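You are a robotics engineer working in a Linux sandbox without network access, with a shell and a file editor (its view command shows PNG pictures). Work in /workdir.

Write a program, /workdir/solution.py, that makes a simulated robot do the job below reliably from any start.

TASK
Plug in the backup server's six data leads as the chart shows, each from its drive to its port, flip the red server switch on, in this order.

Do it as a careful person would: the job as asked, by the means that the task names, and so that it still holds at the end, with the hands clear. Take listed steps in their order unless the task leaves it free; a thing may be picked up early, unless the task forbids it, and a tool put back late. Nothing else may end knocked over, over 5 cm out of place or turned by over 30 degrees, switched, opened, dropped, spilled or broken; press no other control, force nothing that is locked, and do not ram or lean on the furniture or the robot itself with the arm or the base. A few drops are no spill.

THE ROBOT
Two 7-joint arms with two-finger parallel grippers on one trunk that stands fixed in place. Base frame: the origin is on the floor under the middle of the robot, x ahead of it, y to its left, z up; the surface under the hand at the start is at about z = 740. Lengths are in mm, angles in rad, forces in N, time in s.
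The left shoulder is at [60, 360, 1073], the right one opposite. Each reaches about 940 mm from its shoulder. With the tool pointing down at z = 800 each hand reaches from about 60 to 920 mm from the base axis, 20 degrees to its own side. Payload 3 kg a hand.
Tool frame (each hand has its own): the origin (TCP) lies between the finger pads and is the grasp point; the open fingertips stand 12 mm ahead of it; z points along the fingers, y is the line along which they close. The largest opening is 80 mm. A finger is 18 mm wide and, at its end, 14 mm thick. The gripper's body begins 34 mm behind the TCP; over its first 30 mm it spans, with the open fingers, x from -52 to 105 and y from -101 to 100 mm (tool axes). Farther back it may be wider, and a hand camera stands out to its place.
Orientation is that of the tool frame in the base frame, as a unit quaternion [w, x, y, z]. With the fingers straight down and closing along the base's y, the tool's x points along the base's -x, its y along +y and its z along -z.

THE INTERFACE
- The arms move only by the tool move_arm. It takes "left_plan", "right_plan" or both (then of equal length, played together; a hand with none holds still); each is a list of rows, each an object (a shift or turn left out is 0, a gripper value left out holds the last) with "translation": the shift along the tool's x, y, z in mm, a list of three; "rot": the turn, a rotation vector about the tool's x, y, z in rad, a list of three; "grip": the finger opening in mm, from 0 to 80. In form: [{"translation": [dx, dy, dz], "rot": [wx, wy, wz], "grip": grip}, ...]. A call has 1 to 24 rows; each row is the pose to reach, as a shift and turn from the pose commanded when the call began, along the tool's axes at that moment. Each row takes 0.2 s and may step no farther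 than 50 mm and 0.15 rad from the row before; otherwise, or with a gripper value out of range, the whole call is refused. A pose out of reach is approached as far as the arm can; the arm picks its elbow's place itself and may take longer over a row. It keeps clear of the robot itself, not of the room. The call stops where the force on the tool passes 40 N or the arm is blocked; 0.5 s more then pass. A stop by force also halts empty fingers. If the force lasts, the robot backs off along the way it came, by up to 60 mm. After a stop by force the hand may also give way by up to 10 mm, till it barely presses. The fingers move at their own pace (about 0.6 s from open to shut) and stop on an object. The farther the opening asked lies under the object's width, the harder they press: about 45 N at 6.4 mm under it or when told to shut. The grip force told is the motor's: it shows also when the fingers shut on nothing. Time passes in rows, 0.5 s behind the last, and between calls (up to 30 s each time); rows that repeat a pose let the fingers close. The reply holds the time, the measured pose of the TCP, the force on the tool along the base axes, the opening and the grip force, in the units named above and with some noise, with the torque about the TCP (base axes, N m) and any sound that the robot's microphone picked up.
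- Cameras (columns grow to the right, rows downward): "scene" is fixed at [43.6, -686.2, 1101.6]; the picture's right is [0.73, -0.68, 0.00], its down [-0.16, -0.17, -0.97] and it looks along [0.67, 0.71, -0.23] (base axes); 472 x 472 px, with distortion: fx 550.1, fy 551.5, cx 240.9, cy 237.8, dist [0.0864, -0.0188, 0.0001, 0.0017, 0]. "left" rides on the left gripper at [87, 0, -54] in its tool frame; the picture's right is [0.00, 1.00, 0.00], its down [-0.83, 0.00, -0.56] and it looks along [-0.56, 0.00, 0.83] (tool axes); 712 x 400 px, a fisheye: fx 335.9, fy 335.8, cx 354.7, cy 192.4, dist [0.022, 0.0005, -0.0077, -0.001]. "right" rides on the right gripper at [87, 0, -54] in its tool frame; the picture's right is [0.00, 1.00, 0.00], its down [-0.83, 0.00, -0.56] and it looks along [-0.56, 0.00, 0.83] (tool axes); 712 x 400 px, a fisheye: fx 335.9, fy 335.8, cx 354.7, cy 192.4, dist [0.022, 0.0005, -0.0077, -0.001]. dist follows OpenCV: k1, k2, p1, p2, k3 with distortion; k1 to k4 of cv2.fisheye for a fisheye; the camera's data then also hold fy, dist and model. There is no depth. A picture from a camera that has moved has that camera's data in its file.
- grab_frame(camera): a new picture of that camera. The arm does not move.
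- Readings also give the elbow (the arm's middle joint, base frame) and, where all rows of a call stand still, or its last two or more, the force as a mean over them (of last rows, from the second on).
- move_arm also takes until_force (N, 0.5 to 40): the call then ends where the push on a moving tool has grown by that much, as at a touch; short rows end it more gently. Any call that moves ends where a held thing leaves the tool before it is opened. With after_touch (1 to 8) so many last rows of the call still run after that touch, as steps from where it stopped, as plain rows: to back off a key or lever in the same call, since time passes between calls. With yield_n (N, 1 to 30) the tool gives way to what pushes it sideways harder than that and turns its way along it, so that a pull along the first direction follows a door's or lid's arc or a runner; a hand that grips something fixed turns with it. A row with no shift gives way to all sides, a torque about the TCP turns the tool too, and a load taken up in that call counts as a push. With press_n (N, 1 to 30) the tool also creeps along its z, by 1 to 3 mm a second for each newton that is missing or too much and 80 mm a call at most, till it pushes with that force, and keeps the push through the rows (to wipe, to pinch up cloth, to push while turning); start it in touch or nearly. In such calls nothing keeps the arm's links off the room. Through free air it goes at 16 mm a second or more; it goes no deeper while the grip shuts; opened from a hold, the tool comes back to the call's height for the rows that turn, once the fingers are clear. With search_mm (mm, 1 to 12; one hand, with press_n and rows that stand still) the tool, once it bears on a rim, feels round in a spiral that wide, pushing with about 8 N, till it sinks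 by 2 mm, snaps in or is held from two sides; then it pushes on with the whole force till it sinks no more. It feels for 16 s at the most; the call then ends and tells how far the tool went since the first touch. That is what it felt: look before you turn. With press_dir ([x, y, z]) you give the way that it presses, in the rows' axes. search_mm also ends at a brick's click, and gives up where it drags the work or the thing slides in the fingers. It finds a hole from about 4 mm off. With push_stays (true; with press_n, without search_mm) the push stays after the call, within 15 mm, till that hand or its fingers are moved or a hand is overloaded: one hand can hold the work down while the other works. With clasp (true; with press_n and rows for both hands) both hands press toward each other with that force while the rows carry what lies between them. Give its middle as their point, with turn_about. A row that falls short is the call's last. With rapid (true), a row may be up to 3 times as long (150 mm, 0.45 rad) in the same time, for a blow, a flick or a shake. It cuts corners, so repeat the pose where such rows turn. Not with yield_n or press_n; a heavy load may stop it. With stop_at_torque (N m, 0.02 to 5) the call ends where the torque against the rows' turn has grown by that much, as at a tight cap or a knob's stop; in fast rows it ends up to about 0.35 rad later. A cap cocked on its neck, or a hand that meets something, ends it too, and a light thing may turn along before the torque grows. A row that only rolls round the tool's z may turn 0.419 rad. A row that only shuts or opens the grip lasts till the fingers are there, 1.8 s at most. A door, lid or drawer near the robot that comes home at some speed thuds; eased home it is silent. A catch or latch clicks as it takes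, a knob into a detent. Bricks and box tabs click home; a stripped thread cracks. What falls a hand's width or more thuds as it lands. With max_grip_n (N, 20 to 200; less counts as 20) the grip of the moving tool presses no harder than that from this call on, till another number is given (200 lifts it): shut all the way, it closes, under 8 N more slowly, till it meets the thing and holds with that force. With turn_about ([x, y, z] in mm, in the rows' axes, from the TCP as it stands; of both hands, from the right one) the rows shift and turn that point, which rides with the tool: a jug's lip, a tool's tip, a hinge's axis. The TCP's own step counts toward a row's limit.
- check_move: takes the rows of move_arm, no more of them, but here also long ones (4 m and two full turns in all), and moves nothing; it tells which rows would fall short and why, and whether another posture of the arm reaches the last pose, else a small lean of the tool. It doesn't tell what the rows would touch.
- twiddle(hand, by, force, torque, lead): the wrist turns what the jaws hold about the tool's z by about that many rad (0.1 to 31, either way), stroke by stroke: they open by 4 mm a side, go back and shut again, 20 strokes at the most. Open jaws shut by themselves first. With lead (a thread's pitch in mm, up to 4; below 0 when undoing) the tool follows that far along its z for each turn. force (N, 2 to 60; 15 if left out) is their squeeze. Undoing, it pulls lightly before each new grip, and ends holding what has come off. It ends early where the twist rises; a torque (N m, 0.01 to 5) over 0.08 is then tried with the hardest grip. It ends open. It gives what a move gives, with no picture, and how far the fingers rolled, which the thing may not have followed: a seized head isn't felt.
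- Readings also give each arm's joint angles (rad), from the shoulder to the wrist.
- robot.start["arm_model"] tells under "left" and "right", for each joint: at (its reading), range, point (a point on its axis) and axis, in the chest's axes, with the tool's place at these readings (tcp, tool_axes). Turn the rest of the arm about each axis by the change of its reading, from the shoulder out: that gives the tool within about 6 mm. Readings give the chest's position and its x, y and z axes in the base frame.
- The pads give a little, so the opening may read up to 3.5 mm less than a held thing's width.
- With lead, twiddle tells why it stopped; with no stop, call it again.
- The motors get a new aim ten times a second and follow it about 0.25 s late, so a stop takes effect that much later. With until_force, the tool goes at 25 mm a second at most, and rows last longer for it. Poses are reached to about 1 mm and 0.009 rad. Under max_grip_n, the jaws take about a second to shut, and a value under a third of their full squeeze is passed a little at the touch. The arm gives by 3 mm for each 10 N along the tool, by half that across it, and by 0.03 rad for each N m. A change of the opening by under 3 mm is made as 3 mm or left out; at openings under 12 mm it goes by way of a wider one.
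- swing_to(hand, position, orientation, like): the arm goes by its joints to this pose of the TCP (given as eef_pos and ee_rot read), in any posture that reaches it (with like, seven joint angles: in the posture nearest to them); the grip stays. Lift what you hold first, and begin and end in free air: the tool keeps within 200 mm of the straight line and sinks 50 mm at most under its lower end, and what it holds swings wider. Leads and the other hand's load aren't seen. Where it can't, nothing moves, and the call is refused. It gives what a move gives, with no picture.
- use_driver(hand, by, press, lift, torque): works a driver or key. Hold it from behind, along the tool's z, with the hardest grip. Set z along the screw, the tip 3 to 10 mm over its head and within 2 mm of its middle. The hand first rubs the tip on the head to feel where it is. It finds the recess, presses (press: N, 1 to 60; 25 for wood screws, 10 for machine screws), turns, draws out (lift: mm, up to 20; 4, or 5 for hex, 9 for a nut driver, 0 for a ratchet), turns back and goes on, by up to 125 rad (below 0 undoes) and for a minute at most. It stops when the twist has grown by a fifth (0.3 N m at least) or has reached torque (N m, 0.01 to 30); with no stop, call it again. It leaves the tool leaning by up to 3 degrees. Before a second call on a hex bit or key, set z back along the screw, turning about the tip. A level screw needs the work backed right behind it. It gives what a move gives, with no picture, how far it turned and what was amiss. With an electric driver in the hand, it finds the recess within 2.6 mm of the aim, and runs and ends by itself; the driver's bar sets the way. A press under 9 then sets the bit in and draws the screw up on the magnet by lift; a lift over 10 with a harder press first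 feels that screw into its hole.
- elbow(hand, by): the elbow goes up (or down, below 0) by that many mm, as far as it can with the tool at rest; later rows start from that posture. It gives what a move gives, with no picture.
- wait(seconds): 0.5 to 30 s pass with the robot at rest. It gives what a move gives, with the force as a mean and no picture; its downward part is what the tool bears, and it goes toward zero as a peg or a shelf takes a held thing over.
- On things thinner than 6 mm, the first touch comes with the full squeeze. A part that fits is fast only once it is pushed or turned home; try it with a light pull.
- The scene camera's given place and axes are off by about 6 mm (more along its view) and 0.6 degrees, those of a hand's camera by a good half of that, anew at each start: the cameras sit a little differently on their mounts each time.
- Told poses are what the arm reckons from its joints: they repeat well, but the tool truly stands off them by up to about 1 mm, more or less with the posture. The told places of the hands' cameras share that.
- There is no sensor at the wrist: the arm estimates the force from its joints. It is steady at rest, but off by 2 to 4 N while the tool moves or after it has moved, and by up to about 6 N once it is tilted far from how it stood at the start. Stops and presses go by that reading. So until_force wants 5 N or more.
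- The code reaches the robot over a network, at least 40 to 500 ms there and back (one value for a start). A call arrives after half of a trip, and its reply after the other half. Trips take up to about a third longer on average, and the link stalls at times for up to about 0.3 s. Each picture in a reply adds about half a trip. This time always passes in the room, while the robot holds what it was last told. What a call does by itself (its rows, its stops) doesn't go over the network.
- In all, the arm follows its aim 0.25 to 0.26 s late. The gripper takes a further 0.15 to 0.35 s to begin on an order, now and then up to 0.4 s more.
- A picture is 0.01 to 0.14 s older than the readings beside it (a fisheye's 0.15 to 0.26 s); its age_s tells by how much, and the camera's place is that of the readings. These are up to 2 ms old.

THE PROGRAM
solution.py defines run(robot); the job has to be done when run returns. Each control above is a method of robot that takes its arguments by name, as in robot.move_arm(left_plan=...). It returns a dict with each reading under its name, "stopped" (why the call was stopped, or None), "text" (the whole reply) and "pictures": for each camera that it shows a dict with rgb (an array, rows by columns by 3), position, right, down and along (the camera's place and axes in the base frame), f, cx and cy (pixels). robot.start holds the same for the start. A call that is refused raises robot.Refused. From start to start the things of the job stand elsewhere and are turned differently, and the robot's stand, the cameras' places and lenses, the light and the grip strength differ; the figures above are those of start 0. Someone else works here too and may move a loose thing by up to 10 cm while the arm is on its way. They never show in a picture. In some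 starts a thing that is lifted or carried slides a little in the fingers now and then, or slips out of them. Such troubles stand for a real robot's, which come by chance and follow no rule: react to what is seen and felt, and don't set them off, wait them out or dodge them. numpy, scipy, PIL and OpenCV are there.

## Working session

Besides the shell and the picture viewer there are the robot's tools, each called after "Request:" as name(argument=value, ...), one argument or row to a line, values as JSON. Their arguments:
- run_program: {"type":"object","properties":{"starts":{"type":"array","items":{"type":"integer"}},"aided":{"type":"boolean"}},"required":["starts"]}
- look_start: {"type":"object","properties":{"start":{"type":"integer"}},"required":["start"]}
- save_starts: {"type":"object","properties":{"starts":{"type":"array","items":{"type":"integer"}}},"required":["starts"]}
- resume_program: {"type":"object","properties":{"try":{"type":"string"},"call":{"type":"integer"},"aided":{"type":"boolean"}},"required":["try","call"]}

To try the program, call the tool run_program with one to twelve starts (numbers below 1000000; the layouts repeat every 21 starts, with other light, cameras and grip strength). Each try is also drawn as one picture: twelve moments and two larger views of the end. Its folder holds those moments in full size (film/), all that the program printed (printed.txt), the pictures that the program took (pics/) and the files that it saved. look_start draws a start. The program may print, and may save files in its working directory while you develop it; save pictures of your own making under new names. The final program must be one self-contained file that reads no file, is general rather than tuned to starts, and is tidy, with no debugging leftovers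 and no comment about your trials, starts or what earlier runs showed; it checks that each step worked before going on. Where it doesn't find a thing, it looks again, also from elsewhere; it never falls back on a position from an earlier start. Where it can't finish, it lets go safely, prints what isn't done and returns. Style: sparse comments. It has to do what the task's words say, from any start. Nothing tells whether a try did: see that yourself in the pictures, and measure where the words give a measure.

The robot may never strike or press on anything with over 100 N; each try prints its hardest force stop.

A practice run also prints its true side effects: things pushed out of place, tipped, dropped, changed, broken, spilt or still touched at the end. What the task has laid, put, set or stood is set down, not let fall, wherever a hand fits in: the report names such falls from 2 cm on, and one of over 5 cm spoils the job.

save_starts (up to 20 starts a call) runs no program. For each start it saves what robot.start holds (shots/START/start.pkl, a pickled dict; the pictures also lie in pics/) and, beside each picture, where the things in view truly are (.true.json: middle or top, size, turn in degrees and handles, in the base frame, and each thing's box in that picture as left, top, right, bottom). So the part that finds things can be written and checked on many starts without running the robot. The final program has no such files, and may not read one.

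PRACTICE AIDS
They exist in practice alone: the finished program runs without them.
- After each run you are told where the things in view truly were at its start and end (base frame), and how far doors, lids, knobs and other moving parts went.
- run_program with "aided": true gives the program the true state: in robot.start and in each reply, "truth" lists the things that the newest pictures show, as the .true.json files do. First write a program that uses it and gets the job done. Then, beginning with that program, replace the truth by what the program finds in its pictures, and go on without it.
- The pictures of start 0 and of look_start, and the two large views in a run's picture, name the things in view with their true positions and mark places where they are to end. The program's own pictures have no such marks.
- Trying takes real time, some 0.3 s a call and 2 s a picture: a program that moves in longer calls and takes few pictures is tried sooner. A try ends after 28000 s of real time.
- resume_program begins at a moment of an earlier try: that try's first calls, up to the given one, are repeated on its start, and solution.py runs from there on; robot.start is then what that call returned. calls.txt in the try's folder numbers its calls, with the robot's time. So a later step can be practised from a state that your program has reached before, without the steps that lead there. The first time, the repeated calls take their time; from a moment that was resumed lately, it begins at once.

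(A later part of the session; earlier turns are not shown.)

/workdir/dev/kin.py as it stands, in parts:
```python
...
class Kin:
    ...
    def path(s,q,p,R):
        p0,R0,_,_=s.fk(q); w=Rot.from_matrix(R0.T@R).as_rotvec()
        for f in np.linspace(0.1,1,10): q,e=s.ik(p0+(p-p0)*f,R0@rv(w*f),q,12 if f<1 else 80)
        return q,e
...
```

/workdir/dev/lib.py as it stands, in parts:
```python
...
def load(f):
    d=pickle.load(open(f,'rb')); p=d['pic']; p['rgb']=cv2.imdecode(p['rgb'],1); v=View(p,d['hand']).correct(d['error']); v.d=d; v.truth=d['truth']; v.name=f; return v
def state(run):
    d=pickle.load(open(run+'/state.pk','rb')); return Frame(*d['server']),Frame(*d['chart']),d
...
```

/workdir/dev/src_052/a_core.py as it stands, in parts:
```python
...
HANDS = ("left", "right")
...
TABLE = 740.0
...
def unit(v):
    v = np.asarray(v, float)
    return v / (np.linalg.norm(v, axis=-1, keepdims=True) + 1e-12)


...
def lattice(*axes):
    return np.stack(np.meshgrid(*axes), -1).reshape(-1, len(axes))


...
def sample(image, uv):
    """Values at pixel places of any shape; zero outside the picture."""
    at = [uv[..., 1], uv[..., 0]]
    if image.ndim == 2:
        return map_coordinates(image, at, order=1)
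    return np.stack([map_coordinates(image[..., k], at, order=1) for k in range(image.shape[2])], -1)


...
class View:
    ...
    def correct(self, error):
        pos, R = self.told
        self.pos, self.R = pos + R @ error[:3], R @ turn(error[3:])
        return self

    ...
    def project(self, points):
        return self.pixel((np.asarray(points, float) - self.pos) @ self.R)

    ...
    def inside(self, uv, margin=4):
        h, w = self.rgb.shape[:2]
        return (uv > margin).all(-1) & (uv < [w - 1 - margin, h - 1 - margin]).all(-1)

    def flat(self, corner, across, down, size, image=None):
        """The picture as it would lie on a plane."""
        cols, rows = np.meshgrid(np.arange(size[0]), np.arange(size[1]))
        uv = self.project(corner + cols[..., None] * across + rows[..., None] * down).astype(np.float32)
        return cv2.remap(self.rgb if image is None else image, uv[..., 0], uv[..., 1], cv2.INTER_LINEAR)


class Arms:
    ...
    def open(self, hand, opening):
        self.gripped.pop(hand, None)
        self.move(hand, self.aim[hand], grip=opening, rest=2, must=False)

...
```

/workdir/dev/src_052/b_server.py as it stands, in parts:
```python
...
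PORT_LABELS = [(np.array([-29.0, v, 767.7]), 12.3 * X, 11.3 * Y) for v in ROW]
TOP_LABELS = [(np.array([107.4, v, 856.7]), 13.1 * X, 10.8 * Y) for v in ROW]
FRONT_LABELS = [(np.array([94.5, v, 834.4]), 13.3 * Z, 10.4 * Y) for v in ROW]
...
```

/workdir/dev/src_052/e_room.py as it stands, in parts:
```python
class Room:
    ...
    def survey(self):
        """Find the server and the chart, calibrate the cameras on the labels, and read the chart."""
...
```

```bash
cd /workdir; sed -n 331,600p src/f_lead.py; cat /tmp/pk.py; cat dev/ov.sh; ls runs | tr '\n' ' ' | tail -c 3000; df -h /workdir | tail -1; nproc
```

```text
        shifts = lattice([0], np.arange(-1, 1.1, 0.5), np.arange(-8, 8.1, 0.5)) @ [ray, axes[1], axes[2]]
        spread = [0.6, 1.5, 2, 0.02, 0.01, 0.01] if wide else [1.5, 0.6, 2, 0.01, 0.02, 0.01]
        plug, _ = fit_plug([(view, image)], slide_plug(view, image, plug, shifts, clear_of_pads), spread, (4, 3, 2, 2), clear_of_pads)
        self.held[hand] = tool.inner(plug)
        return view

    def abreast(self, hand):
        return self.spot + [0, 110 * OUT[hand], 160], attitude(outward(hand), 25 * DEG)

    def come_abreast(self, must=True):
        """Bring the hands side by side, the lower one first out from under the other, with the lead slack."""
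        arms = self.arms
        lower, upper = sorted(HANDS, key=lambda h: arms.aim[h][0][2])
        below, above = arms.aim[lower][0], arms.aim[upper][0]
        if above[2] > 1200:
            out = max(130 + OUT[lower] * (above - below)[1], 0)
            arms.shift(lower, out * OUT[lower] * Y + (15 + 0.35 * out) * Z, step=25, must=False)
        arms.travel({h: [self.abreast(h)] for h in HANDS}, step=25, must=must)

    def let_hang(self, hand):
        """With both ends held: bring one hand under the other and let its plug go."""
        arms, holder = self.arms, OTHER[hand]
        if arms.aim[hand][0][2] > arms.aim[holder][0][2] - 200:
            self.come_abreast()
            low = self.spot + 25 * Z, attitude(outward(hand, 105), np.clip(lean_of(self.held[hand]), LEAN, 70 * DEG))
            arms.travel({hand: [low], holder: [self.hang_pose(holder)]}, step=25)
        arms.open(hand, 50)
        arms.move(hand, (self.spot + [30, 130 * OUT[hand], 30], attitude(outward(hand, 110), LEAN)), step=30)

    def fetch(self):
        """Get each end into its hand, in the grip that its socket needs."""
        for _ in range(10):
            holders = sorted(self.arms.gripped, key=lambda h: self.arms.aim[h][0][2])
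            unready = [h for h in holders if not self.ready(h, 6)]
            if not holders:
                self.pick()
            elif len(holders) == 1:
                self.hoist(holders[0])
                self.catch(OTHER[holders[0]])
            elif unready:
                self.let_hang(unready[0])
            else:
                return
        raise Setback(f"the {self.colour} plugs could not be gripped well")

    def over(self, hand, height, shift=0.0):
        """The hand's pose that has the tip of its plug so high over the socket."""
        end = self.ends[hand]
        return tool_for(end.plug(height).nudged(shift, 0 * Z), self.held[hand], end.heading)

    def aside(self):
        """Where the port's hand waits while the other is at the drive."""
        p = self.server(70, self.drive.socket[1] + 200 * OUT[self.porter], 1040)
        reach = p - [60, 360 * OUT[self.porter], 1040]
        return p - max(np.linalg.norm(reach) - 750, 0) * unit(reach), attitude(outward(self.porter))

    def to_drive(self):
        arms, driver = self.arms, self.driver
        self.come_abreast()
        high = self.over(driver, 130)
        upright = high[0], attitude(outward(driver), 20 * DEG)
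        if self.drive.wide and arms.reaches(driver, (upright[0] + 15 * X, upright[1])):
            high = upright
        arms.travel({driver: [high], self.porter: [self.aside()]}, step=30, rest=1)
        self.room.follow([arms.look(h) for h in HANDS])
        arms.move(driver, self.over(driver, 100), self.over(driver, 20), step=25, rest=2)

    def to_port(self):
        arms, hand, front = self.arms, self.porter, self.server.R[:, 0]
        arms.move(hand, (self.over(hand, 210)[0] - 70 * front, attitude(self.port.heading, 10 * DEG)), step=30, rest=1)
        self.room.follow([arms.look(hand)])
        arms.move(hand, self.over(hand, 70, -70 * front), step=30)
        arms.move(hand, self.over(hand, 20), step=15, rest=2)

    def depth(self, hand):
        tip = Frame(*self.arms.pose(hand))(self.held[hand](TIP * Z))
        return (self.ends[hand].socket - self.server.local(tip))[2]

    def press(self, hand, rock=0.0, **options):
        """Push the plug down, rocking it about its tip if asked, and ease off again; tells whether it snapped in."""
        arms, since = self.arms, len(self.arms.sounds)
        free = arms.force(hand)
        rows = [{"rot": [0, rock * min(1, (i + 1) / 3), 0]} for i in range(8)]
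        if rock:
            options["turn_about"] = self.held[hand](TIP * Z).tolist()
        arms.call("move_arm", **{hand + "_plan": rows}, press_dir=(-arms.aim[hand][1][2]).tolist(), **options)
        arms.settle(hand)
        arms.shift(hand, (arms.force(hand) - free) * [0.2, 0.2, 0.3], rest=1, must=False)
        arms.settle(hand)
        return arms.heard("snap", since)

    def port_offset(self, view):
        """Where the picture that shows the plug has its port: along and across the line of sight."""
        server, count = refit_server([view], self.server)
        off = (server(self.port.socket) - self.server(self.port.socket)) @ attitude(self.port.heading)[:, :2]
        return off * [0.5, 1] * (count >= 50)

    def seat(self, hand):
        """Press the plug home from where it hovers, feeling for the mouth if need be; tells whether it snapped in."""
        across = self.server.R[:, 1]
        start = self.arms.aim[hand][0] @ across
        snapped = self.press(hand, press_n=25) or self.depth(hand) < 14 and self.press(hand, press_n=28, search_mm=2.5)
        for rock in (-5, 10, -15):
            if not snapped and 2 < self.depth(hand) < 14 and abs(self.arms.aim[hand][0] @ across - start) < 5:
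                snapped = self.press(hand, rock * DEG, press_n=30)
        return snapped

    def recheck(self, hand):
        """Inspect the held plug; where it seems to have slid, look again against another background."""
        arms, before, (p, R) = self.arms, self.held[hand], self.arms.aim[hand]
        view = self.inspect(hand)
        if np.linalg.norm(self.held[hand].origin - before.origin) > 3:
            arms.move(hand, (p - 40 * R[:, 2], R), step=15, rest=2)
            self.held[hand] = before
            self.inspect(hand)
            arms.move(hand, self.over(hand, 20), step=15)
        return view

    def insert(self, hand):
        """Try for the socket's mouth, mainly along the line of sight, where the plug's place is least sure."""
        arms, end = self.arms, self.ends[hand]
        for probe in PROBES:
            view = self.recheck(hand)
            if not self.ready(hand, 12):
                break
            shift = attitude(end.heading)[:, :2] @ (probe + self.port_offset(view) if end is self.port else probe)
            arms.move(hand, self.over(hand, 8, shift), self.over(hand, 2, shift), step=8, rest=2)
            end.seated, end.since = self.seat(hand), len(arms.sounds)
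            if end.seated:
                return self.leave(hand)
            astray = self.depth(hand) > 14
            p, R = arms.aim[hand]
            arms.move(hand, (p + (15 + max(self.depth(hand), 0)) * Z, R), self.over(hand, 20), step=8, rest=2)
            if astray:
                break
        self.caught.discard(hand)
        raise Setback(f"the {self.colour} plug did not go in")

    def rise(self, hand, clear, onward=0.0):
        """Take an empty hand up by way of a clear place, dodging any lead that hooks on to it."""
        arms, R = self.arms, self.arms.aim[hand][1]
        back, side = -R[:, 2] * [1, 1, 0], R[:, 1]
        for dodge in (0 * Z, 70 * back, 50 * side + 30 * back, -50 * side + 30 * back, -40 * back):
            start = clear + dodge
            if dodge.any() and self.room.clearance((start, R)) < 5:
                continue
            top = start + max(1070 - start[2], 0) * (Z + 0.1 * back)
            out = top + np.clip(350 - OUT[hand] * top[1], 0, onward) * OUT[hand] * Y
            arms.move(hand, (clear, R), (start, R), (top, R), (out, R), step=25, until_force=11, must=False)
            if not arms.read["stopped"]:
                break
        self.room.park(hand)

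    def leave(self, hand):
        """Let go of a seated plug and draw back from it."""
        arms, end = self.arms, self.ends[hand]
        arms.open(hand, end.width + 14)
        arms.settle(hand)
        p, R = arms.aim[hand]
        self.rise(hand, p + 35 * Z if end.wide else p - 45 * R[:, 2])

    def unplug(self, hand):
        """Pull the only seated plug out again, so that the other end can be caught as it hangs."""
        arms, end = self.arms, self.ends[hand]
        if OTHER[hand] in arms.gripped:
            arms.move(OTHER[hand], self.aside(), step=30)
        end.seated = self.shown(end, self.room.overview(hand))
        if not end.seated:
            return
        p, R = end.pose()
        arms.swing(hand, ((p - 60 * R[:, 2]) * [1, 1, 0] + 1050 * Z, attitude(heading_of(R), 15 * DEG)), grip=end.width + 14)
        arms.move(hand, (p - 24 * R[:, 2], R), step=30, until_force=15)
        if not self.take(hand, (p, R), end.plug()):
            raise Setback(f"the seated {self.colour} plug was not taken")
        since = len(arms.sounds)
        end.seated = not (arms.shift(hand, 30 * Z, step=3, must=False) or arms.heard("pop", since))
        if end.seated:
            raise Setback(f"the {self.colour} plug would not come out")
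        if not arms.shift(hand, 150 * Z, step=20, until_force=11, must=False) and arms.read["stopped"]:
            arms.move(hand, (p + 25 * Z, R), step=20, until_force=15, must=False)
            arms.open(hand, end.width + 14)
            raise Setback(f"the hand hooked a lead while it pulled the {self.colour} plug")

    def withdraw(self):
        """Get both hands up into free air after a setback."""
        arms = self.arms
        for hand in HANDS:
            p, R = arms.aim[hand]
            if hand in arms.gripped and self.ends[hand].seated:
                self.leave(hand)
            elif hand not in arms.gripped:
                arms.open(hand, np.clip(arms.width(hand), 30, 80))
                self.rise(hand, self.room.off_shelf(p - 40 * R[:, 2] * (p[2] < 1000), R)[0], 250)
            elif arms.outstretched(hand):
                arms.swing(hand, (p + [-70, 40 * OUT[hand], 30], R))
            elif 800 < p[2] < 930:
                p, R = self.room.off_shelf(p, R)
                arms.move(hand, (p, R), (p * [1, 1, 0] + 930 * Z, R), step=25, must=False)

    def set_down(self):
        """Lay what the hands still hold on the table in front of the server."""
        arms = self.arms
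        holders = list(arms.gripped)
        arms.gripped = {}
        if len(holders) == 2:
            self.come_abreast(must=False)
        for height, options in ((1000, {}), (TABLE + 28, {"until_force": 11})) if holders else ():
            poses = {h: [(self.server(-150, 125 * OUT[h], height), attitude(self.server.yaw))] for h in holders}
            arms.travel(poses, step=20, must=False, **options)
        for hand in holders:
            arms.open(hand, 50)
        self.withdraw()

    def shown(self, end, views):
        """Whether the pictures between them show the plug all the way down in its socket."""
        plug, covers = end.plug(), []
        for view in views:
            if self.colour == "white":
                image = np.clip(view.rgb.min(2) / 30 - 1.5, 0, 1) * (view.rgb.min(2) > 0.6 * view.rgb.max(2))
            else:
                image = hue_map(view.rgb, self.colour)
            toward = unit((view.pos - plug.origin) * [1, 1, 0])
            bands = [lattice([7], [-3, 0, 3], [z - 1.5, z + 1.5]) @ [toward, np.cross(Z, toward), Z] for z in (-7, 0, 7)]
            covers.append([sample(image, view.project(plug.origin + band)).mean() for band in bands])
        return np.max(covers, 0).min() > (0.45 if self.arms.heard("pop", end.since) else 0.15)

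    def connect(self, others):
        """Seat both ends, from whatever state the lead is in."""
        troubles = []
        for attempt in range(6):
            try:
                if attempt:
                    self.withdraw()
                if attempt == 3 and troubles[-1] == troubles[-2] and not (self.drive.seated or self.port.seated):
                    self.set_down()
                self.choose_side(others)
                if self.port.seated and not self.drive.seated:
                    self.unplug(self.porter)
                if self.drive.seated and not self.port.seated and not self.ready(self.porter):
                    self.unplug(self.driver)
                if not self.drive.seated:
                    self.fetch()
                    self.to_drive()
                    self.insert(self.driver)
                if not self.port.seated:
                    self.to_port()
                    self.insert(self.porter)
                return
            except Setback as why:
                self.trouble = str(why)
                troubles.append(self.trouble)
        for step in (self.withdraw, self.set_down):
            with suppress(Setback):
                step()
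exec(open('/workdir/dev/lib.py').read())
class A: pass
def setup(f,seated):
    run=os.path.dirname(f); v=load(f); s,c,d=state(run)
    room=Room.__new__(Room); room.server,room.chart,room.edges,room.ends=s,c,[560,-700],[]
    a=Arms.__new__(Arms); a.mount=d['mount']; a.aim=v.d['poses']; a.reaches=lambda *x:True; room.arms=a
    leads={r[0]:Lead(room,*r) for r in d['rows']}
    for k in seated: leads[k].drive.seated=leads[k].port.seated=True
    return v,leads[v.d['colour']]
for f in sys.argv[1:]:
    v,L=setup(f,['blue','white','green','yellow'] if '_r' in f.split('/')[-1] else [])
    pl=L.on_table(v); print(f,[(round(float(s),2),p.origin.round()[:2]) for s,p in pl])
    for i in range(4):
        t=time.time(); c=L.best_pick(pl,[v.hand],0.4)
        if not c: print('  none'); break
        h,(p,R),g=c; print('  ',g.origin.round()[:2],'along',g.local(p)[2].round(),'hd',round(heading_of(R)/DEG),'ln',round(np.arccos(-R[2,2])/DEG),'open',round(opening_for((p,R),g)),'room',round(L.room.clearance((p,R))),round(time.time()-t,2)); L.missed.append(p)
#!/bin/bash
# overview of runs: dev/ov.sh 037
cd /workdir; for d in runs/$1*; do echo "== $d"; grep -n -E "# (LEAD|SETBACK|SHOWN.*False)|MOVED|leant|would meet|heard: (pop|thud)|stopped.*(limit|blocked|asked)" $d/log.txt | grep -v "switch_on" | sed -E 's/el\[[^]]*\] q\[[^]]*\]//; s/stops so far[^|]*//; s/; the commanded pose.*//; s/\(the readings[^)]*\)//' | cut -c1-210 | awk '/LEAD/{sub(/ +# LEAD /,""); printf "%s ",$0; n=1; next} {if(n)print ""; n=0; print} END{print ""}' | head -${2:-40}; done
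003_start0 004_start0 005_start0 006_start0 007_start17 008_start17 009_start17 010_start17 011_start17 012_start0 012_start17 012_start2 012_start3 013_start17 014_start17 016_start17 017_start1 017_start10 017_start12 017_start13 017_start5 017_start9 018_start1 018_start12 018_start5 018_start9 019_start1 020_start12 020_start5 021_start0 021_start17 022_start17 023_start0 023_start17 024_start0 024_start17 024_start8 025_start0 026_start1 026_start10 026_start12 026_start2 026_start6 026_start9 027_start1 027_start10 027_start12 027_start2 027_start5 027_start9 028_start12 028_start13 028_start14 028_start15 028_start5 028_start9 029_start10 029_start13 030_start10 030_start13 031_start10 031_start13 032_start10 032_start13 033_start10 033_start13 034_start0 034_start13 034_start3 034_start4 034_start6 034_start9 035_start10 035_start13 036_start10 036_start13 037_start11 037_start16 037_start18 037_start19 037_start4 037_start7 037_start8 037_start9 038_start11 038_start9 039_start22 039_start23 039_start28 039_start30 039_start31 039_start34 039_start38 039_start39 040_start21 040_start26 040_start33 040_start35 040_start36 040_start52 040_start55 040_start59 041_start35 042_start35 043_start24 043_start25 043_start27 043_start42 043_start47 043_start56 043_start57 043_start76 044_start14 044_start8 045_start8 046_start14 047_start44 047_start46 047_start63 047_start73 047_start77 047_start78 047_start80 047_start97 048_start43 048_start45 048_start48 048_start49 048_start50 048_start51 048_start53 048_start54 048_start58 048_start60 048_start61 048_start68 049_start100 049_start101 049_start118 049_start122 049_start65 049_start67 049_start69 049_start79 049_start81 049_start84 049_start94 049_start99 050_start63 050_start65 051_start63 051_start65 052_start115 052_start121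 052_start139 052_start64 052_start66 052_start70 052_start71 052_start72 052_start74 052_start75 052_start79 052_start98 /dev/vda        252G   23G   60G  28% /
2
```

```bash
cd /workdir; ls runs/052_start71 | head -30 | tr '\n' ' '; cat > /tmp/cast.py <<'E'
exec(open('/workdir/dev/lib.py').read())
seen=set()
for run in sorted(glob.glob('runs/0[345]*'))[::-1]:
    st=run.split('start')[1]
    if st in seen or not os.path.exists(run+'/state.pk'): continue
    fs=sorted(glob.glob(run+'/0[01]*survey.pk'))
    if len(fs)<14: continue
    seen.add(st)
    s,c,d=state(run); out=[]
    for h in HANDS:
        vs=[load(f) for f in fs if f.split('/')[-1][3]==h[0]]
        tab=np.median(vs[1].flat(np.array([800.,400,TABLE]),-4*Y,-4*X,(200,110)).reshape(-1,3),0)
        whole=np.median(vs[0].rgb.reshape(-1,3),0)
        px=[]
        for v in vs[2:6]:
            v.correct(d['error'][h])
            for m,a,b in PORT_LABELS+TOP_LABELS+FRONT_LABELS:
                if unit(v.pos-s(m))@(s.R@unit(np.cross(a,b)))>0.3:
                    uv=v.project(s(np.array([m+0.8*i*a+0.8*j*b for i in(-1,1) for j in (-1,1)])))
                    px+=list(sample(v.rgb.astype(float),uv)[v.inside(uv)])
        px=np.array(px); ok=(px.max(1)<250)&(px.max(1)>60)
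        w=np.median(px[ok]/px[ok].mean(1,keepdims=True),0) if ok.any() else np.zeros(3)
        out.append(f"{h[0]} lab{w} n{ok.sum()}/{len(ok)} lv{np.median(px.mean(1)):.0f} med{whole/whole.mean()}")
    print(st,int(st)%21,' | '.join(out),flush=True)
E
python3 /tmp/cast.py
```

```text
001l_survey.pk 002r_survey.pk 003l_survey.pk 004r_survey.pk 005l_survey.pk 006l_survey.pk 007l_survey.pk 008l_survey.pk 009l_survey.pk 010r_survey.pk 011r_survey.pk 012r_survey.pk 013r_survey.pk 014r_survey.pk 015l_survey.pk 016l_bsearch.pk 017r_bsearch.pk 018r_bhome_in.pk 019l_bhanging.pk 020l_bhanging.pk 021l_bhanging.pk 022l_bhanging.pk 023l_bhanging.pk 024l_bhanging.pk 025l_bhanging.pk 026l_bhanging.pk 027l_bhanging.pk 028l_bhanging.pk 029l_bhanging.pk 030l_bhanging.pk 98 14 l lab[1.08 1.01 0.91] n205/209 lv178 med[1.18 0.98 0.84] | r lab[1.04 1.02 0.95] n207/211 lv147 med[1.04 0.99 0.97]
79 16 l lab[1.03 1.01 0.96] n205/207 lv160 med[1.08 0.98 0.95] | r lab[1.08 1.   0.92] n205/208 lv172 med[1.06 0.98 0.96]
75 12 l lab[1.03 1.02 0.95] n201/209 lv174 med[1.11 1.01 0.88] | r lab[1.05 1.02 0.94] n175/207 lv213 med[1.04 1.   0.97]
74 11 l lab[1.02 1.01 0.97] n191/206 lv202 med[1.07 1.   0.93] | r lab[1.03 1.02 0.95] n201/207 lv165 med[0.99 1.02 1.  ]
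72 9 l lab[1.1  1.02 0.88] n205/209 lv137 med[1.16 1.   0.85] | r lab[1.08 1.03 0.89] n205/208 lv150 med[1.06 1.   0.94]
71 8 l lab[1.27 0.97 0.77] n125/208 lv198 med[1.36 0.93 0.7 ] | r lab[1.07 1.01 0.92] n204/210 lv178 med[1.08 0.99 0.93]
70 7 l lab[1.01 1.02 0.97] n205/209 lv186 med[1.09 1.   0.91] | r lab[1.04 1.01 0.95] n196/206 lv209 med[1.03 1.   0.97]
66 3 l lab[1.02 1.02 0.96] n205/208 lv165 med[1.09 0.99 0.92] | r lab[1.02 1.01 0.97] n204/207 lv169 med[1.03 0.98 0.98]
64 1 l lab[1.05 1.01 0.94] n204/207 lv177 med[1.13 0.98 0.89] | r lab[1.05 1.01 0.93] n205/208 lv155 med[1.06 0.99 0.95]
139 13 l lab[1.09 1.   0.91] n205/208 lv142 med[1.18 0.97 0.86] | r lab[1.09 1.01 0.9 ] n200/209 lv173 med[1.1  0.98 0.92]
121 16 l lab[1.04 1.02 0.95] n199/209 lv187 med[1.11 0.99 0.9 ] | r lab[1.01 1.01 0.97] n204/207 lv161 med[1.01 0.99 1.01]
115 10 l lab[1.02 0.99 0.98] n203/206 lv185 med[1.07 0.98 0.95] | r lab[1.03 1.   0.96] n204/206 lv209 med[1.01 0.99 1.  ]
65 2 l lab[0.97 1.01 1.01] n205/208 lv162 med[1.02 0.99 0.99] | r lab[1.01 1.01 0.97] n201/206 lv177 med[0.98 1.   1.02]
63 0 l lab[0.99 1.02 0.99] n204/209 lv155 med[1.04 1.   0.95] | r lab[1.03 1.02 0.95] n205/207 lv149 med[1.02 1.   0.97]
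99 15 l lab[1.07 1.02 0.91] n205/208 lv134 med[1.13 0.99 0.88] | r lab[1.08 1.01 0.9 ] n205/207 lv171 med[1.08 0.99 0.93]
94 10 l lab[1.06 1.02 0.92] n202/209 lv150 med[1.12 1.   0.89] | r lab[1.04 1.02 0.93] n176/210 lv138 med[1.02 1.02 0.97]
84 0 l lab[0.99 1.01 1.  ] n205/209 lv144 med[1.03 0.99 0.98] | r lab[0.98 1.01 1.  ] n208/210 lv172 med[0.96 0.98 1.06]
81 18 l lab[1.05 1.   0.95] n177/208 lv209 med[1.1  0.98 0.92] | r lab[1.01 1.02 0.98] n203/206 lv201 med[1.01 1.   0.99]
69 6 l lab[1.05 1.02 0.93] n204/207 lv171 med[1.11 1.   0.9 ] | r lab[1.04 1.02 0.94] n205/208 lv154 med[1.01 1.01 0.98]
67 4 l lab[1.04 1.02 0.94] n163/209 lv210 med[1.08 1.01 0.91] | r lab[1.06 1.02 0.92] n201/206 lv187 med[1.06 0.99 0.95]
122 17 l lab[1.02 1.02 0.96] n206/208 lv157 med[1.07 1.   0.93] | r lab[1.06 1.01 0.93] n206/208 lv152 med[1.05 0.98 0.97]
118 13 l lab[1.08 1.03 0.9 ] n203/206 lv157 med[1.16 1.   0.85] | r lab[1.07 1.02 0.91] n204/207 lv157 med[1.07 1.   0.94]
101 17 l lab[1.09 1.   0.91] n186/208 lv195 med[1.18 0.97 0.85] | r lab[1.03 1.   0.97] n205/208 lv183 med[1.01 0.98 1.01]
100 16 l lab[1.08 1.02 0.9 ] n205/208 lv115 med[1.14 0.99 0.88] | r lab[1.06 1.01 0.93] n205/208 lv174 med[1.05 0.99 0.95]
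68 5 l lab[1.05 1.   0.95] n207/210 lv167 med[1.1  0.98 0.92] | r lab[1.02 1.02 0.96] n203/207 lv183 med[0.99 0.98 1.02]
61 19 l lab[1.07 1.02 0.91] n206/210 lv157 med[1.13 1.   0.87] | r lab[1.04 1.03 0.93] n204/209 lv159 med[1.04 1.01 0.95]
60 18 l lab[1.01 1.03 0.96] n204/208 lv184 med[1.08 1.01 0.91] | r lab[1.04 1.02 0.94] n205/210 lv178 med[1.04 1.   0.96]
58 16 l lab[1.04 1.02 0.94] n204/208 lv140 med[1.09 1.01 0.9 ] | r lab[1.   1.03 0.96] n206/209 lv165 med[0.97 1.02 1.01]
54 12 l lab[1.1  1.01 0.89] n205/208 lv147 med[1.17 0.98 0.85] | r lab[1.04 1.01 0.94] n205/208 lv160 med[1.04 0.99 0.98]
53 11 l lab[1.02 1.02 0.96] n204/207 lv164 med[1.08 1.   0.92] | r lab[1.07 1.   0.93] n206/210 lv161 med[1.08 0.97 0.94]
51 9 l lab[1.04 1.01 0.95] n206/209 lv166 med[1.09 0.99 0.92] | r lab[1.05 1.01 0.94] n205/208 lv161 med[1.04 0.99 0.97]
50 8 l lab[1.01 1.02 0.97] n206/208 lv201 med[1.09 1.   0.91] | r lab[1.06 1.01 0.92] n195/209 lv205 med[1.07 1.   0.94]
49 7 l lab[1.02 1.01 0.97] n204/208 lv198 med[1.04 0.99 0.96] | r lab[0.94 1.01 1.04] n202/209 lv196 med[0.92 1.   1.08]
48 6 l lab[1.03 1.01 0.96] n203/207 lv172 med[1.08 0.99 0.93] | r lab[1.03 1.01 0.96] n202/207 lv207 med[1.04 0.99 0.97]
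45 3 l lab[1.14 1.01 0.85] n206/209 lv144 med[1.22 0.98 0.8 ] | r lab[1.04 1.02 0.94] n204/208 lv162 med[1.02 0.99 0.98]
43 1 l lab[0.94 1.02 1.05] n194/206 lv202 med[1.   1.   0.99] | r lab[1.05 1.   0.95] n189/207 lv207 med[1.04 0.97 0.98]
97 13 l lab[1.05 1.01 0.95] n198/208 lv200 med[1.11 0.99 0.9 ] | r lab[1.03 1.01 0.96] n202/206 lv192 med[1.03 0.99 0.98]
80 17 l lab[1.03 1.02 0.95] n210/214 lv177 med[1.11 0.99 0.91] | r lab[1.03 1.02 0.95] n204/209 lv165 med[1.03 1.   0.97]
78 15 l lab[1.06 1.01 0.93] n207/210 lv158 med[1.17 0.98 0.85] | r lab[1.1  1.01 0.89] n177/207 lv188 med[1.1  0.99 0.91]
77 14 l lab[1.03 1.03 0.94] n204/208 lv158 med[1.09 1.01 0.89] | r lab[1.05 1.02 0.93] n205/208 lv159 med[1.04 1.01 0.95]
73 10 l lab[1.06 1.02 0.92] n207/213 lv157 med[1.14 1.   0.86] | r lab[1.01 1.03 0.96] n205/208 lv176 med[0.99 1.01 1.01]
46 4 l lab[1.07 1.   0.93] n204/209 lv163 med[1.15 0.98 0.87] | r lab[1.12 0.99 0.89] n207/209 lv158 med[1.1  0.96 0.94]
44 2 l lab[1.02 1.02 0.96] n206/209 lv165 med[1.09 1.01 0.9 ] | r lab[1.03 1.02 0.96] n204/207 lv184 med[1.01 1.01 0.98]
14 14 l lab[1.04 1.01 0.95] n205/210 lv183 med[1.11 1.   0.89] | r lab[1.03 1.01 0.95] n206/209 lv204 med[1.03 1.   0.97]
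8 8 l lab[1.06 1.02 0.92] n205/209 lv177 med[1.14 1.   0.86] | r lab[1.07 1.02 0.91] n202/208 lv162 med[1.08 1.   0.92]
76 13 l lab[1.   1.02 0.98] n204/209 lv170 med[1.04 1.   0.95] | r lab[1.04 1.01 0.94] n194/207 lv187 med[1.02 0.99 0.99]
57 15 l lab[1.06 1.02 0.92] n205/208 lv158 med[1.12 1.   0.88] | r lab[0.98 1.02 1.  ] n203/206 lv179 med[0.97 0.99 1.04]
56 14 l lab[1.09 1.01 0.9 ] n204/207 lv164 med[1.17 0.98 0.85] | r lab[1.05 1.01 0.93] n205/209 lv171 med[1.05 0.99 0.96]
47 5 l lab[0.99 1.03 0.99] n203/208 lv188 med[1.04 1.02 0.94] | r lab[1.01 1.02 0.97] n203/209 lv191 med[0.96 1.   1.03]
42 0 l lab[1.06 1.01 0.93] n204/209 lv168 med[1.13 0.98 0.88] | r lab[1.08 1.01 0.91] n198/209 lv191 med[1.1  0.98 0.92]
27 6 l lab[1.03 1.01 0.96] n204/207 lv173 med[1.08 1.   0.93] | r lab[1.06 1.01 0.93] n199/207 lv189 med[1.05 0.98 0.97]
25 4 l lab[1.06 1.01 0.93] n205/207 lv183 med[1.14 0.99 0.87] | r lab[1.05 1.01 0.94] n204/206 lv180 med[1.04 0.99 0.97]
24 3 l lab[1.07 1.02 0.91] n188/212 lv182 med[1.15 1.   0.84] | r lab[1.08 1.02 0.9 ] n160/209 lv212 med[1.08 1.   0.92]
59 17 l lab[1.07 1.02 0.91] n205/208 lv164 med[1.16 1.01 0.83] | r lab[1.06 1.03 0.91] n204/208 lv145 med[1.07 1.01 0.92]
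55 13 l lab[1.04 1.02 0.94] n205/211 lv181 med[1.12 1.   0.89] | r lab[1.03 1.02 0.95] n204/207 lv173 med[1.04 1.   0.96]
52 10 l lab[1.04 1.02 0.94] n206/209 lv143 med[1.09 1.   0.9 ] | r lab[1.05 1.02 0.93] n204/208 lv166 med[1.04 1.   0.97]
36 15 l lab[1.02 1.03 0.95] n206/209 lv156 med[1.08 1.01 0.92] | r lab[1.06 1.   0.94] n206/209 lv157 med[1.05 0.98 0.98]
35 14 l lab[1.01 1.02 0.98] n205/208 lv204 med[1.06 1.   0.94] | r lab[1.02 1.01 0.97] n204/209 lv189 med[1.01 0.99 1.01]
33 12 l lab[1.05 1.02 0.92] n206/208 lv142 med[1.11 1.   0.89] | r lab[1.07 1.02 0.91] n204/207 lv153 med[1.07 1.   0.93]
26 5 l lab[1.07 1.02 0.91] n204/208 lv162 med[1.13 0.99 0.88] | r lab[1.05 1.01 0.94] n202/205 lv177 med[1.04 0.98 0.98]
21 0 l lab[1.09 1.02 0.89] n207/209 lv169 med[1.16 0.99 0.85] | r lab[1.07 1.02 0.91] n204/206 lv155 med[1.08 1.   0.93]
39 18 l lab[1.07 1.01 0.92] n205/208 lv145 med[1.14 0.98 0.88] | r lab[1.03 1.02 0.95] n204/206 lv177 med[1.04 0.99 0.96]
38 17 l lab[1.04 1.01 0.95] n203/206 lv162 med[1.08 0.98 0.94] | r lab[1.01 1.01 0.97] n202/207 lv181 med[0.99 0.99 1.02]
34 13 l lab[1.02 1.01 0.97] n203/208 lv177 med[1.08 0.99 0.93] | r lab[1.05 1.01 0.94] n204/207 lv163 med[1.03 1.   0.98]
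31 10 l lab[1.08 1.01 0.91] n204/209 lv163 med[1.15 0.99 0.86] | r lab[1.04 1.01 0.94] n203/208 lv193 med[1.04 1.   0.96]
30 9 l lab[1.04 1.   0.96] n205/210 lv155 med[1.1  0.97 0.93] | r lab[1.04 1.   0.96] n203/206 lv155 med[1.02 0.96 1.01]
28 7 l lab[1.07 1.01 0.92] n206/209 lv184 med[1.17 0.98 0.86] | r lab[1.09 1.01 0.91] n204/207 lv169 med[1.11 0.97 0.91]
23 2 l lab[1.06 1.01 0.93] n205/207 lv156 med[1.11 0.99 0.9 ] | r lab[1.03 1.01 0.96] n204/206 lv176 med[1.03 0.98 1.  ]
22 1 l lab[1.07 1.04 0.9 ] n202/208 lv179 med[1.11 1.01 0.87] | r lab[1.02 1.02 0.97] n205/209 lv182 med[1.   0.98 1.01]
9 9 l lab[1.03 1.   0.97] n206/209 lv158 med[1.07 0.97 0.95] | r lab[1.06 1.   0.94] n203/208 lv161 med[1.05 0.98 0.98]
11 11 l lab[1.05 1.01 0.94] n176/208 lv183 med[1.12 0.99 0.89] | r lab[1.07 1.01 0.92] n202/208 lv159 med[1.06 1.   0.94]
7 7 l lab[1.05 1.02 0.93] n206/208 lv161 med[1.11 0.99 0.9 ] | r lab[1.06 1.02 0.93] n200/206 lv176 med[1.04 0.99 0.96]
4 4 l lab[1.06 1.02 0.93] n207/210 lv155 med[1.12 1.   0.88] | r lab[1.06 1.01 0.93] n204/207 lv158 med[1.05 0.99 0.96]
19 19 l lab[1.02 1.01 0.96] n206/209 lv181 med[1.07 1.   0.93] | r lab[1.03 1.02 0.95] n189/208 lv203 med[1.01 1.01 0.98]
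18 18 l lab[1.07 1.02 0.91] n204/207 lv170 med[1.17 0.99 0.85] | r lab[1.06 1.02 0.92] n201/208 lv181 med[1.07 1.01 0.92]
16 16 l lab[1.04 1.02 0.95] n205/208 lv194 med[1.1 1.  0.9] | r lab[1.02 1.02 0.96] n207/209 lv187 med[1.02 1.   0.98]
13 13 l lab[1.03 1.01 0.96] n206/208 lv173 med[1.12 0.98 0.9 ] | r lab[1.04 1.01 0.95] n196/209 lv200 med[1.03 0.99 0.98]
10 10 l lab[1.03 1.02 0.95] n204/207 lv182 med[1.11 1.01 0.88] | r lab[1.03 1.02 0.96] n204/207 lv198 med[1.02 1.   0.98]
```

```bash
cd /workdir; cat > /tmp/cast2.py <<'E'
exec(open('/workdir/dev/lib.py').read())
for run in ['052_start71','052_start72','048_start45','048_start49','048_start43','052_start74','052_start98','049_start84','052_start139','052_start66']:
    run='runs/'+run
    fs=sorted(glob.glob(run+'/0[01]*survey.pk'))
    s,c,d=state(run); out=[]
    for h in HANDS:
        vs=[load(f) for f in fs if f.split('/')[-1][3]==h[0]]
        t=[]
        for v in vs[:2]:
            uv=v.project(lattice(np.arange(400,850,10),np.arange(-400,400,10),[TABLE])); px=sample(v.rgb.astype(float),uv)[v.inside(uv)]
            m=np.median(px/px.mean(1,keepdims=True).clip(1),0); t.append(m)
        l=[]
        for v in vs[2:6]:
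            px=[]
            v.correct(d['error'][h])
            for m,a,b in PORT_LABELS+TOP_LABELS+FRONT_LABELS:
                if unit(v.pos-s(m))@(s.R@unit(np.cross(a,b)))>0.3:
                    uv=v.project(s(np.array([m+0.8*i*a+0.8*j*b for i in(-1,1) for j in (-1,1)])))
                    px+=list(sample(v.rgb.astype(float),uv)[v.inside(uv)])
            px=np.array(px); ok=(px.max(1)<250)&(px.max(1)>60)
            l.append(np.median(px[ok]/px[ok].mean(1,keepdims=True),0))
        print(run,h[0],*t,'|',*l)
E
python3 /tmp/cast2.py; grep -n -E "# (LEAD|SETBACK|TABLE|shares)" runs/052_start71/log.txt | cut -c1-200 | head -70
```

```text
runs/052_start71 l [1.29 0.95 0.75] [1.29 0.95 0.75] | [1.26 0.96 0.78] [1.29 0.97 0.75] [1.27 0.97 0.76] [1.26 0.97 0.77]
runs/052_start71 r [1.07 1.   0.93] [1.07 1.   0.93] | [1.05 1.01 0.94] [1.09 1.01 0.9 ] [1.08 1.01 0.92] [1.06 1.01 0.93]
runs/052_start72 l [1.08 1.02 0.9 ] [1.08 1.02 0.9 ] | [1.07 1.02 0.9 ] [1.11 1.02 0.87] [1.12 1.02 0.86] [1.1  1.02 0.88]
runs/052_start72 r [1.05 1.03 0.92] [1.05 1.03 0.91] | [1.05 1.03 0.92] [1.1  1.03 0.87] [1.08 1.03 0.88] [1.06 1.03 0.91]
runs/048_start45 l [1.14 1.   0.86] [1.14 1.   0.86] | [1.13 1.01 0.86] [1.15 1.01 0.84] [1.15 1.01 0.84] [1.14 1.   0.85]
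runs/048_start45 r [1.03 1.01 0.95] [1.03 1.01 0.95] | [1.05 1.03 0.91] [1.06 1.02 0.92] [1.04 1.02 0.94] [1.04 1.02 0.94]
runs/048_start49 l [1.01 1.   0.99] [1.01 1.01 0.99] | [1.01 1.01 0.97] [1.02 1.01 0.97] [1.02 1.01 0.97] [1.02 1.01 0.97]
runs/048_start49 r [0.91 1.01 1.08] [0.92 1.01 1.08] | [0.94 1.02 1.04] [0.95 1.01 1.04] [0.94 1.02 1.05] [0.94 1.01 1.05]
runs/048_start43 l [0.92 1.01 1.07] [0.92 1.01 1.07] | [0.92 1.02 1.06] [0.94 1.02 1.04] [0.94 1.02 1.04] [0.94 1.02 1.05]
runs/048_start43 r [1.04 1.   0.96] [1.04 0.99 0.96] | [1.03 1.01 0.96] [1.05 1.   0.94] [1.05 1.   0.95] [1.04 1.   0.95]
runs/052_start74 l [1.01 1.01 0.98] [1.   1.01 0.98] | [1.01 1.01 0.98] [1.03 1.01 0.96] [1.02 1.02 0.96] [1.02 1.01 0.97]
runs/052_start74 r [1.01 1.01 0.98] [1.01 1.01 0.98] | [1.02 1.02 0.96] [1.04 1.02 0.93] [1.02 1.02 0.96] [1.02 1.02 0.96]
runs/052_start98 l [1.08 1.01 0.91] [1.07 1.01 0.91] | [1.07 1.01 0.92] [1.08 1.01 0.9 ] [1.09 1.01 0.89] [1.08 1.01 0.91]
runs/052_start98 r [1.03 1.01 0.95] [1.03 1.01 0.95] | [1.04 1.02 0.94] [1.04 1.02 0.94] [1.04 1.02 0.95] [1.03 1.01 0.96]
runs/049_start84 l [0.96 1.   1.04] [0.96 1.   1.04] | [0.98 1.01 1.01] [0.99 1.   1.  ] [0.99 1.01 1.  ] [0.99 1.01 1.  ]
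runs/049_start84 r [0.95 1.   1.04] [0.95 1.   1.04] | [0.98 1.01 1.  ] [0.98 1.01 1.  ] [0.98 1.01 1.  ] [0.98 1.01 1.01]
runs/052_start139 l [1.08 0.99 0.92] [1.09 0.99 0.92] | [1.08 1.   0.92] [1.1 1.  0.9] [1.1  1.   0.89] [1.09 1.   0.91]
runs/052_start139 r [1.09 1.   0.91] [1.09 1.   0.91] | [1.08 1.01 0.91] [1.12 1.   0.88] [1.09 1.01 0.9 ] [1.08 1.01 0.91]
runs/052_start66 l [1.   1.01 0.98] [1.   1.01 0.98] | [1.01 1.02 0.97] [1.02 1.02 0.96] [1.02 1.02 0.96] [1.02 1.02 0.96]
runs/052_start66 r [1.01 1.01 0.98] [1.01 1.01 0.98] | [1.02 1.02 0.96] [1.04 1.01 0.95] [1.02 1.02 0.97] [1.02 1.01 0.97]
18:   # LEAD blue
21:   # TABLE 16 []
22:   # TABLE 17 [(0.99, [505.0, -393.0], 'd[ 0.3 -0.2 -0. ] yaw0 tilt90/90'), (0.99, [527.0, -351.0], 'd[ 0.5 -0.8 -0. ] yaw0 tilt90/90')]
26:   # TABLE 18 [(0.99, [504.0, -393.0], 'd[-0.4 -0.2 -0. ] yaw0 tilt90/90'), (0.97, [526.0, -351.0], 'd[-0.1 -0.9 -0.1] yaw-0 tilt90/90')]
40:   # shares [0.56, 0.62, 0.57] d[0.3 2.2 5.9] yaw2 tilt1/2
47:   # shares [0.72, 0.88, 0.79] d[-0.9 -0.3 -0.9] yaw-23 tilt6/2
58:   # shares [0.78, 0.53, 0.34] d[-0.6  1.  -1. ] yaw85 tilt24/3
65:   # shares [0.72, 0.18, 0.38] d[-89.1 -66.2 -34.8] yaw37 tilt26/3
72:   # shares [0.79, 0.64, 0.49] d[-0.7  0.7 -1. ] yaw-0 tilt7/3
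73:   # SETBACK hanging the hanging blue plug was not seen
85:   # shares [0.86, 0.49, 0.46] d[-2.2 -0.6 -1.6] yaw80 tilt24/2
92:   # shares [0.5, 0.64, 0.27] d[ -8.9 -13.4  -6.4] yaw45 tilt33/2
99:   # shares [0.74, 0.52, 0.37] d[-0.  1. -1.] yaw25 tilt30/2
100:   # SETBACK hanging the hanging blue plug was not seen
112:   # shares [0.85, 0.93, 0.98] d[-0.9 -0.1 -1.8] yaw-1 tilt2/2
137:   # shares [0.97, 0.95, 0.97] d[-1.6 -1.5 -0.3] yaw-1 tilt14/14
148:   # shares [0.9, 0.91, 0.95] d[-1.4 -0.2 -0.8] yaw-0 tilt13/14
189:   # LEAD white
192:   # TABLE 63 [(0.52, [772.0, -109.0], 'd[ 294.4 -475.4    0.3] yaw-64 tilt90/90'), (0.51, [480.0, 363.0], 'd[ 2.2 -3.5 -0. ] yaw-5 tilt90/90')]
193:   # TABLE 64 [(0.54, [578.0, 339.0], 'd[100.9 -26.9  -0.1] yaw-31 tilt90/90'), (0.51, [620.0, 338.0], 'd[142.4 -28.6   0. ] yaw-14 tilt90/90')]
196:   # TABLE 65 [(0.55, [827.0, -391.0], 'd[ 348.4 -756.8    0.1] yaw-61 tilt90/90'), (0.52, [835.0, -405.0], 'd[ 356.8 -771.7   -0.2] yaw-56 tilt90/90')]
200:   # TABLE 66 []
204:   # TABLE 67 []
208:   # TABLE 68 [(0.89, [478.0, 366.0], 'd[-0.1 -0.2 -0. ] yaw-1 tilt90/90'), (0.89, [481.0, 414.0], 'd[-0.1  0.1  0. ] yaw0 tilt90/90'), (0.53, [637.0, 392.0], 'd[156.8 -22.1  -0.1] yaw-33 tilt90/9
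213:   # TABLE 69 []
215:   # TABLE 70 []
217:   # TABLE 71 []
219:   # TABLE 72 []
220:   # SETBACK home_in the white plug was not seen from close by
229:   # TABLE 73 []
230:   # TABLE 74 [(0.55, [591.0, 336.0], 'd[113.7 -29.9  -0.1] yaw-32 tilt90/90'), (0.54, [571.0, 341.0], 'd[ 92.4 -25.1  -0.1] yaw11 tilt90/90')]
233:   # TABLE 75 [(0.55, [813.0, -377.0], 'd[ 334.9 -743.     0. ] yaw-57 tilt90/90'), (0.55, [794.0, -341.0], 'd[ 315.7 -706.4    0.4] yaw-71 tilt90/90'), (0.53, [799.0, -353.0], 'd[ 321.  -718.2   
237:   # TABLE 76 []
241:   # TABLE 77 []
245:   # TABLE 78 [(0.91, [478.0, 366.0], 'd[-0.5 -0.2 -0.1] yaw-0 tilt90/90'), (0.88, [481.0, 414.0], 'd[-0.5 -0.   0. ] yaw-1 tilt90/90'), (0.52, [639.0, 391.0], 'd[158.3 -23.3  -0.1] yaw-30 tilt90/
250:   # TABLE 79 []
252:   # TABLE 80 []
254:   # TABLE 81 []
256:   # TABLE 82 []
257:   # SETBACK home_in the white plug was not seen from close by
266:   # TABLE 83 []
267:   # TABLE 84 [(0.56, [586.0, 337.0], 'd[108.1 -29.   -0.1] yaw-33 tilt90/90'), (0.52, [777.0, 405.0], 'd[296.   -9.2  -0.1] yaw-13 tilt89/90')]
270:   # TABLE 85 [(0.53, [820.0, -386.0], 'd[ 342.  -751.7    0.1] yaw-59 tilt90/90'), (0.53, [829.0, -402.0], 'd[ 351.5 -768.1   -0. ] yaw-55 tilt90/90')]
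274:   # TABLE 86 []
278:   # TABLE 87 []
282:   # TABLE 88 [(0.9, [478.0, 366.0], 'd[-0.1 -0.1 -0. ] yaw-1 tilt90/90'), (0.9, [481.0, 414.0], 'd[-0.7 -0.1  0. ] yaw0 tilt90/90'), (0.52, [638.0, 392.0], 'd[157.8 -22.5  -0.1] yaw-35 tilt90/90'
286:   # TABLE 89 []
290:   # TABLE 90 []
295:   # TABLE 91 []
297:   # TABLE 92 []
299:   # TABLE 93 []
301:   # TABLE 94 []
302:   # SETBACK home_in the white plug was not seen from close by
317:   # TABLE 95 [(0.51, [479.0, 362.0], 'd[ 1.7 -4.4 -0.1] yaw-8 tilt90/90')]
318:   # TABLE 96 [(0.57, [589.0, 336.0], 'd[111.7 -29.9  -0.1] yaw-33 tilt90/90'), (0.52, [571.0, 341.0], 'd[ 92.1 -25.1  -0.1] yaw11 tilt90/90')]
321:   # TABLE 97 [(0.56, [819.0, -382.0], 'd[ 340.3 -747.1    0.1] yaw-58 tilt90/90'), (0.53, [828.0, -397.0], 'd[ 349.9 -763.5   -0.1] yaw-55 tilt90/90')]
325:   # TABLE 98 []
329:   # TABLE 99 []
333:   # TABLE 100 [(0.91, [478.0, 366.0], 'd[-0.1 -0.1 -0. ] yaw-1 tilt90/90'), (0.88, [481.0, 414.0], 'd[-0.4 -0.2 -0. ] yaw-0 tilt90/90'), (0.51, [638.0, 392.0], 'd[157.1 -22.7  -0.1] yaw-32 tilt90
337:   # TABLE 101 []
341:   # TABLE 102 []
346:   # TABLE 103 []
348:   # TABLE 104 []
350:   # TABLE 105 []
352:   # TABLE 106 []
353:   # SETBACK home_in the white plug was not seen from close by
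362:   # TABLE 107 [(0.66, [477.0, 363.0], 'd[-1.3 -2.5 -0. ] yaw-4 tilt90/90')]
363:   # TABLE 108 [(0.53, [620.0, 337.0], 'd[142.5 -29.4   0.1] yaw-14 tilt90/90'), (0.53, [578.0, 339.0], 'd[100.8 -27.5  -0.1] yaw-31 tilt90/90')]
366:   # TABLE 109 [(0.61, [798.0, -335.0], 'd[ 320.1 -700.2    0.5] yaw-84 tilt90/90'), (0.51, [811.0, -365.0], 'd[ 333.5 -731.7   -0.4] yaw-64 tilt90/90')]
370:   # TABLE 110 []
```

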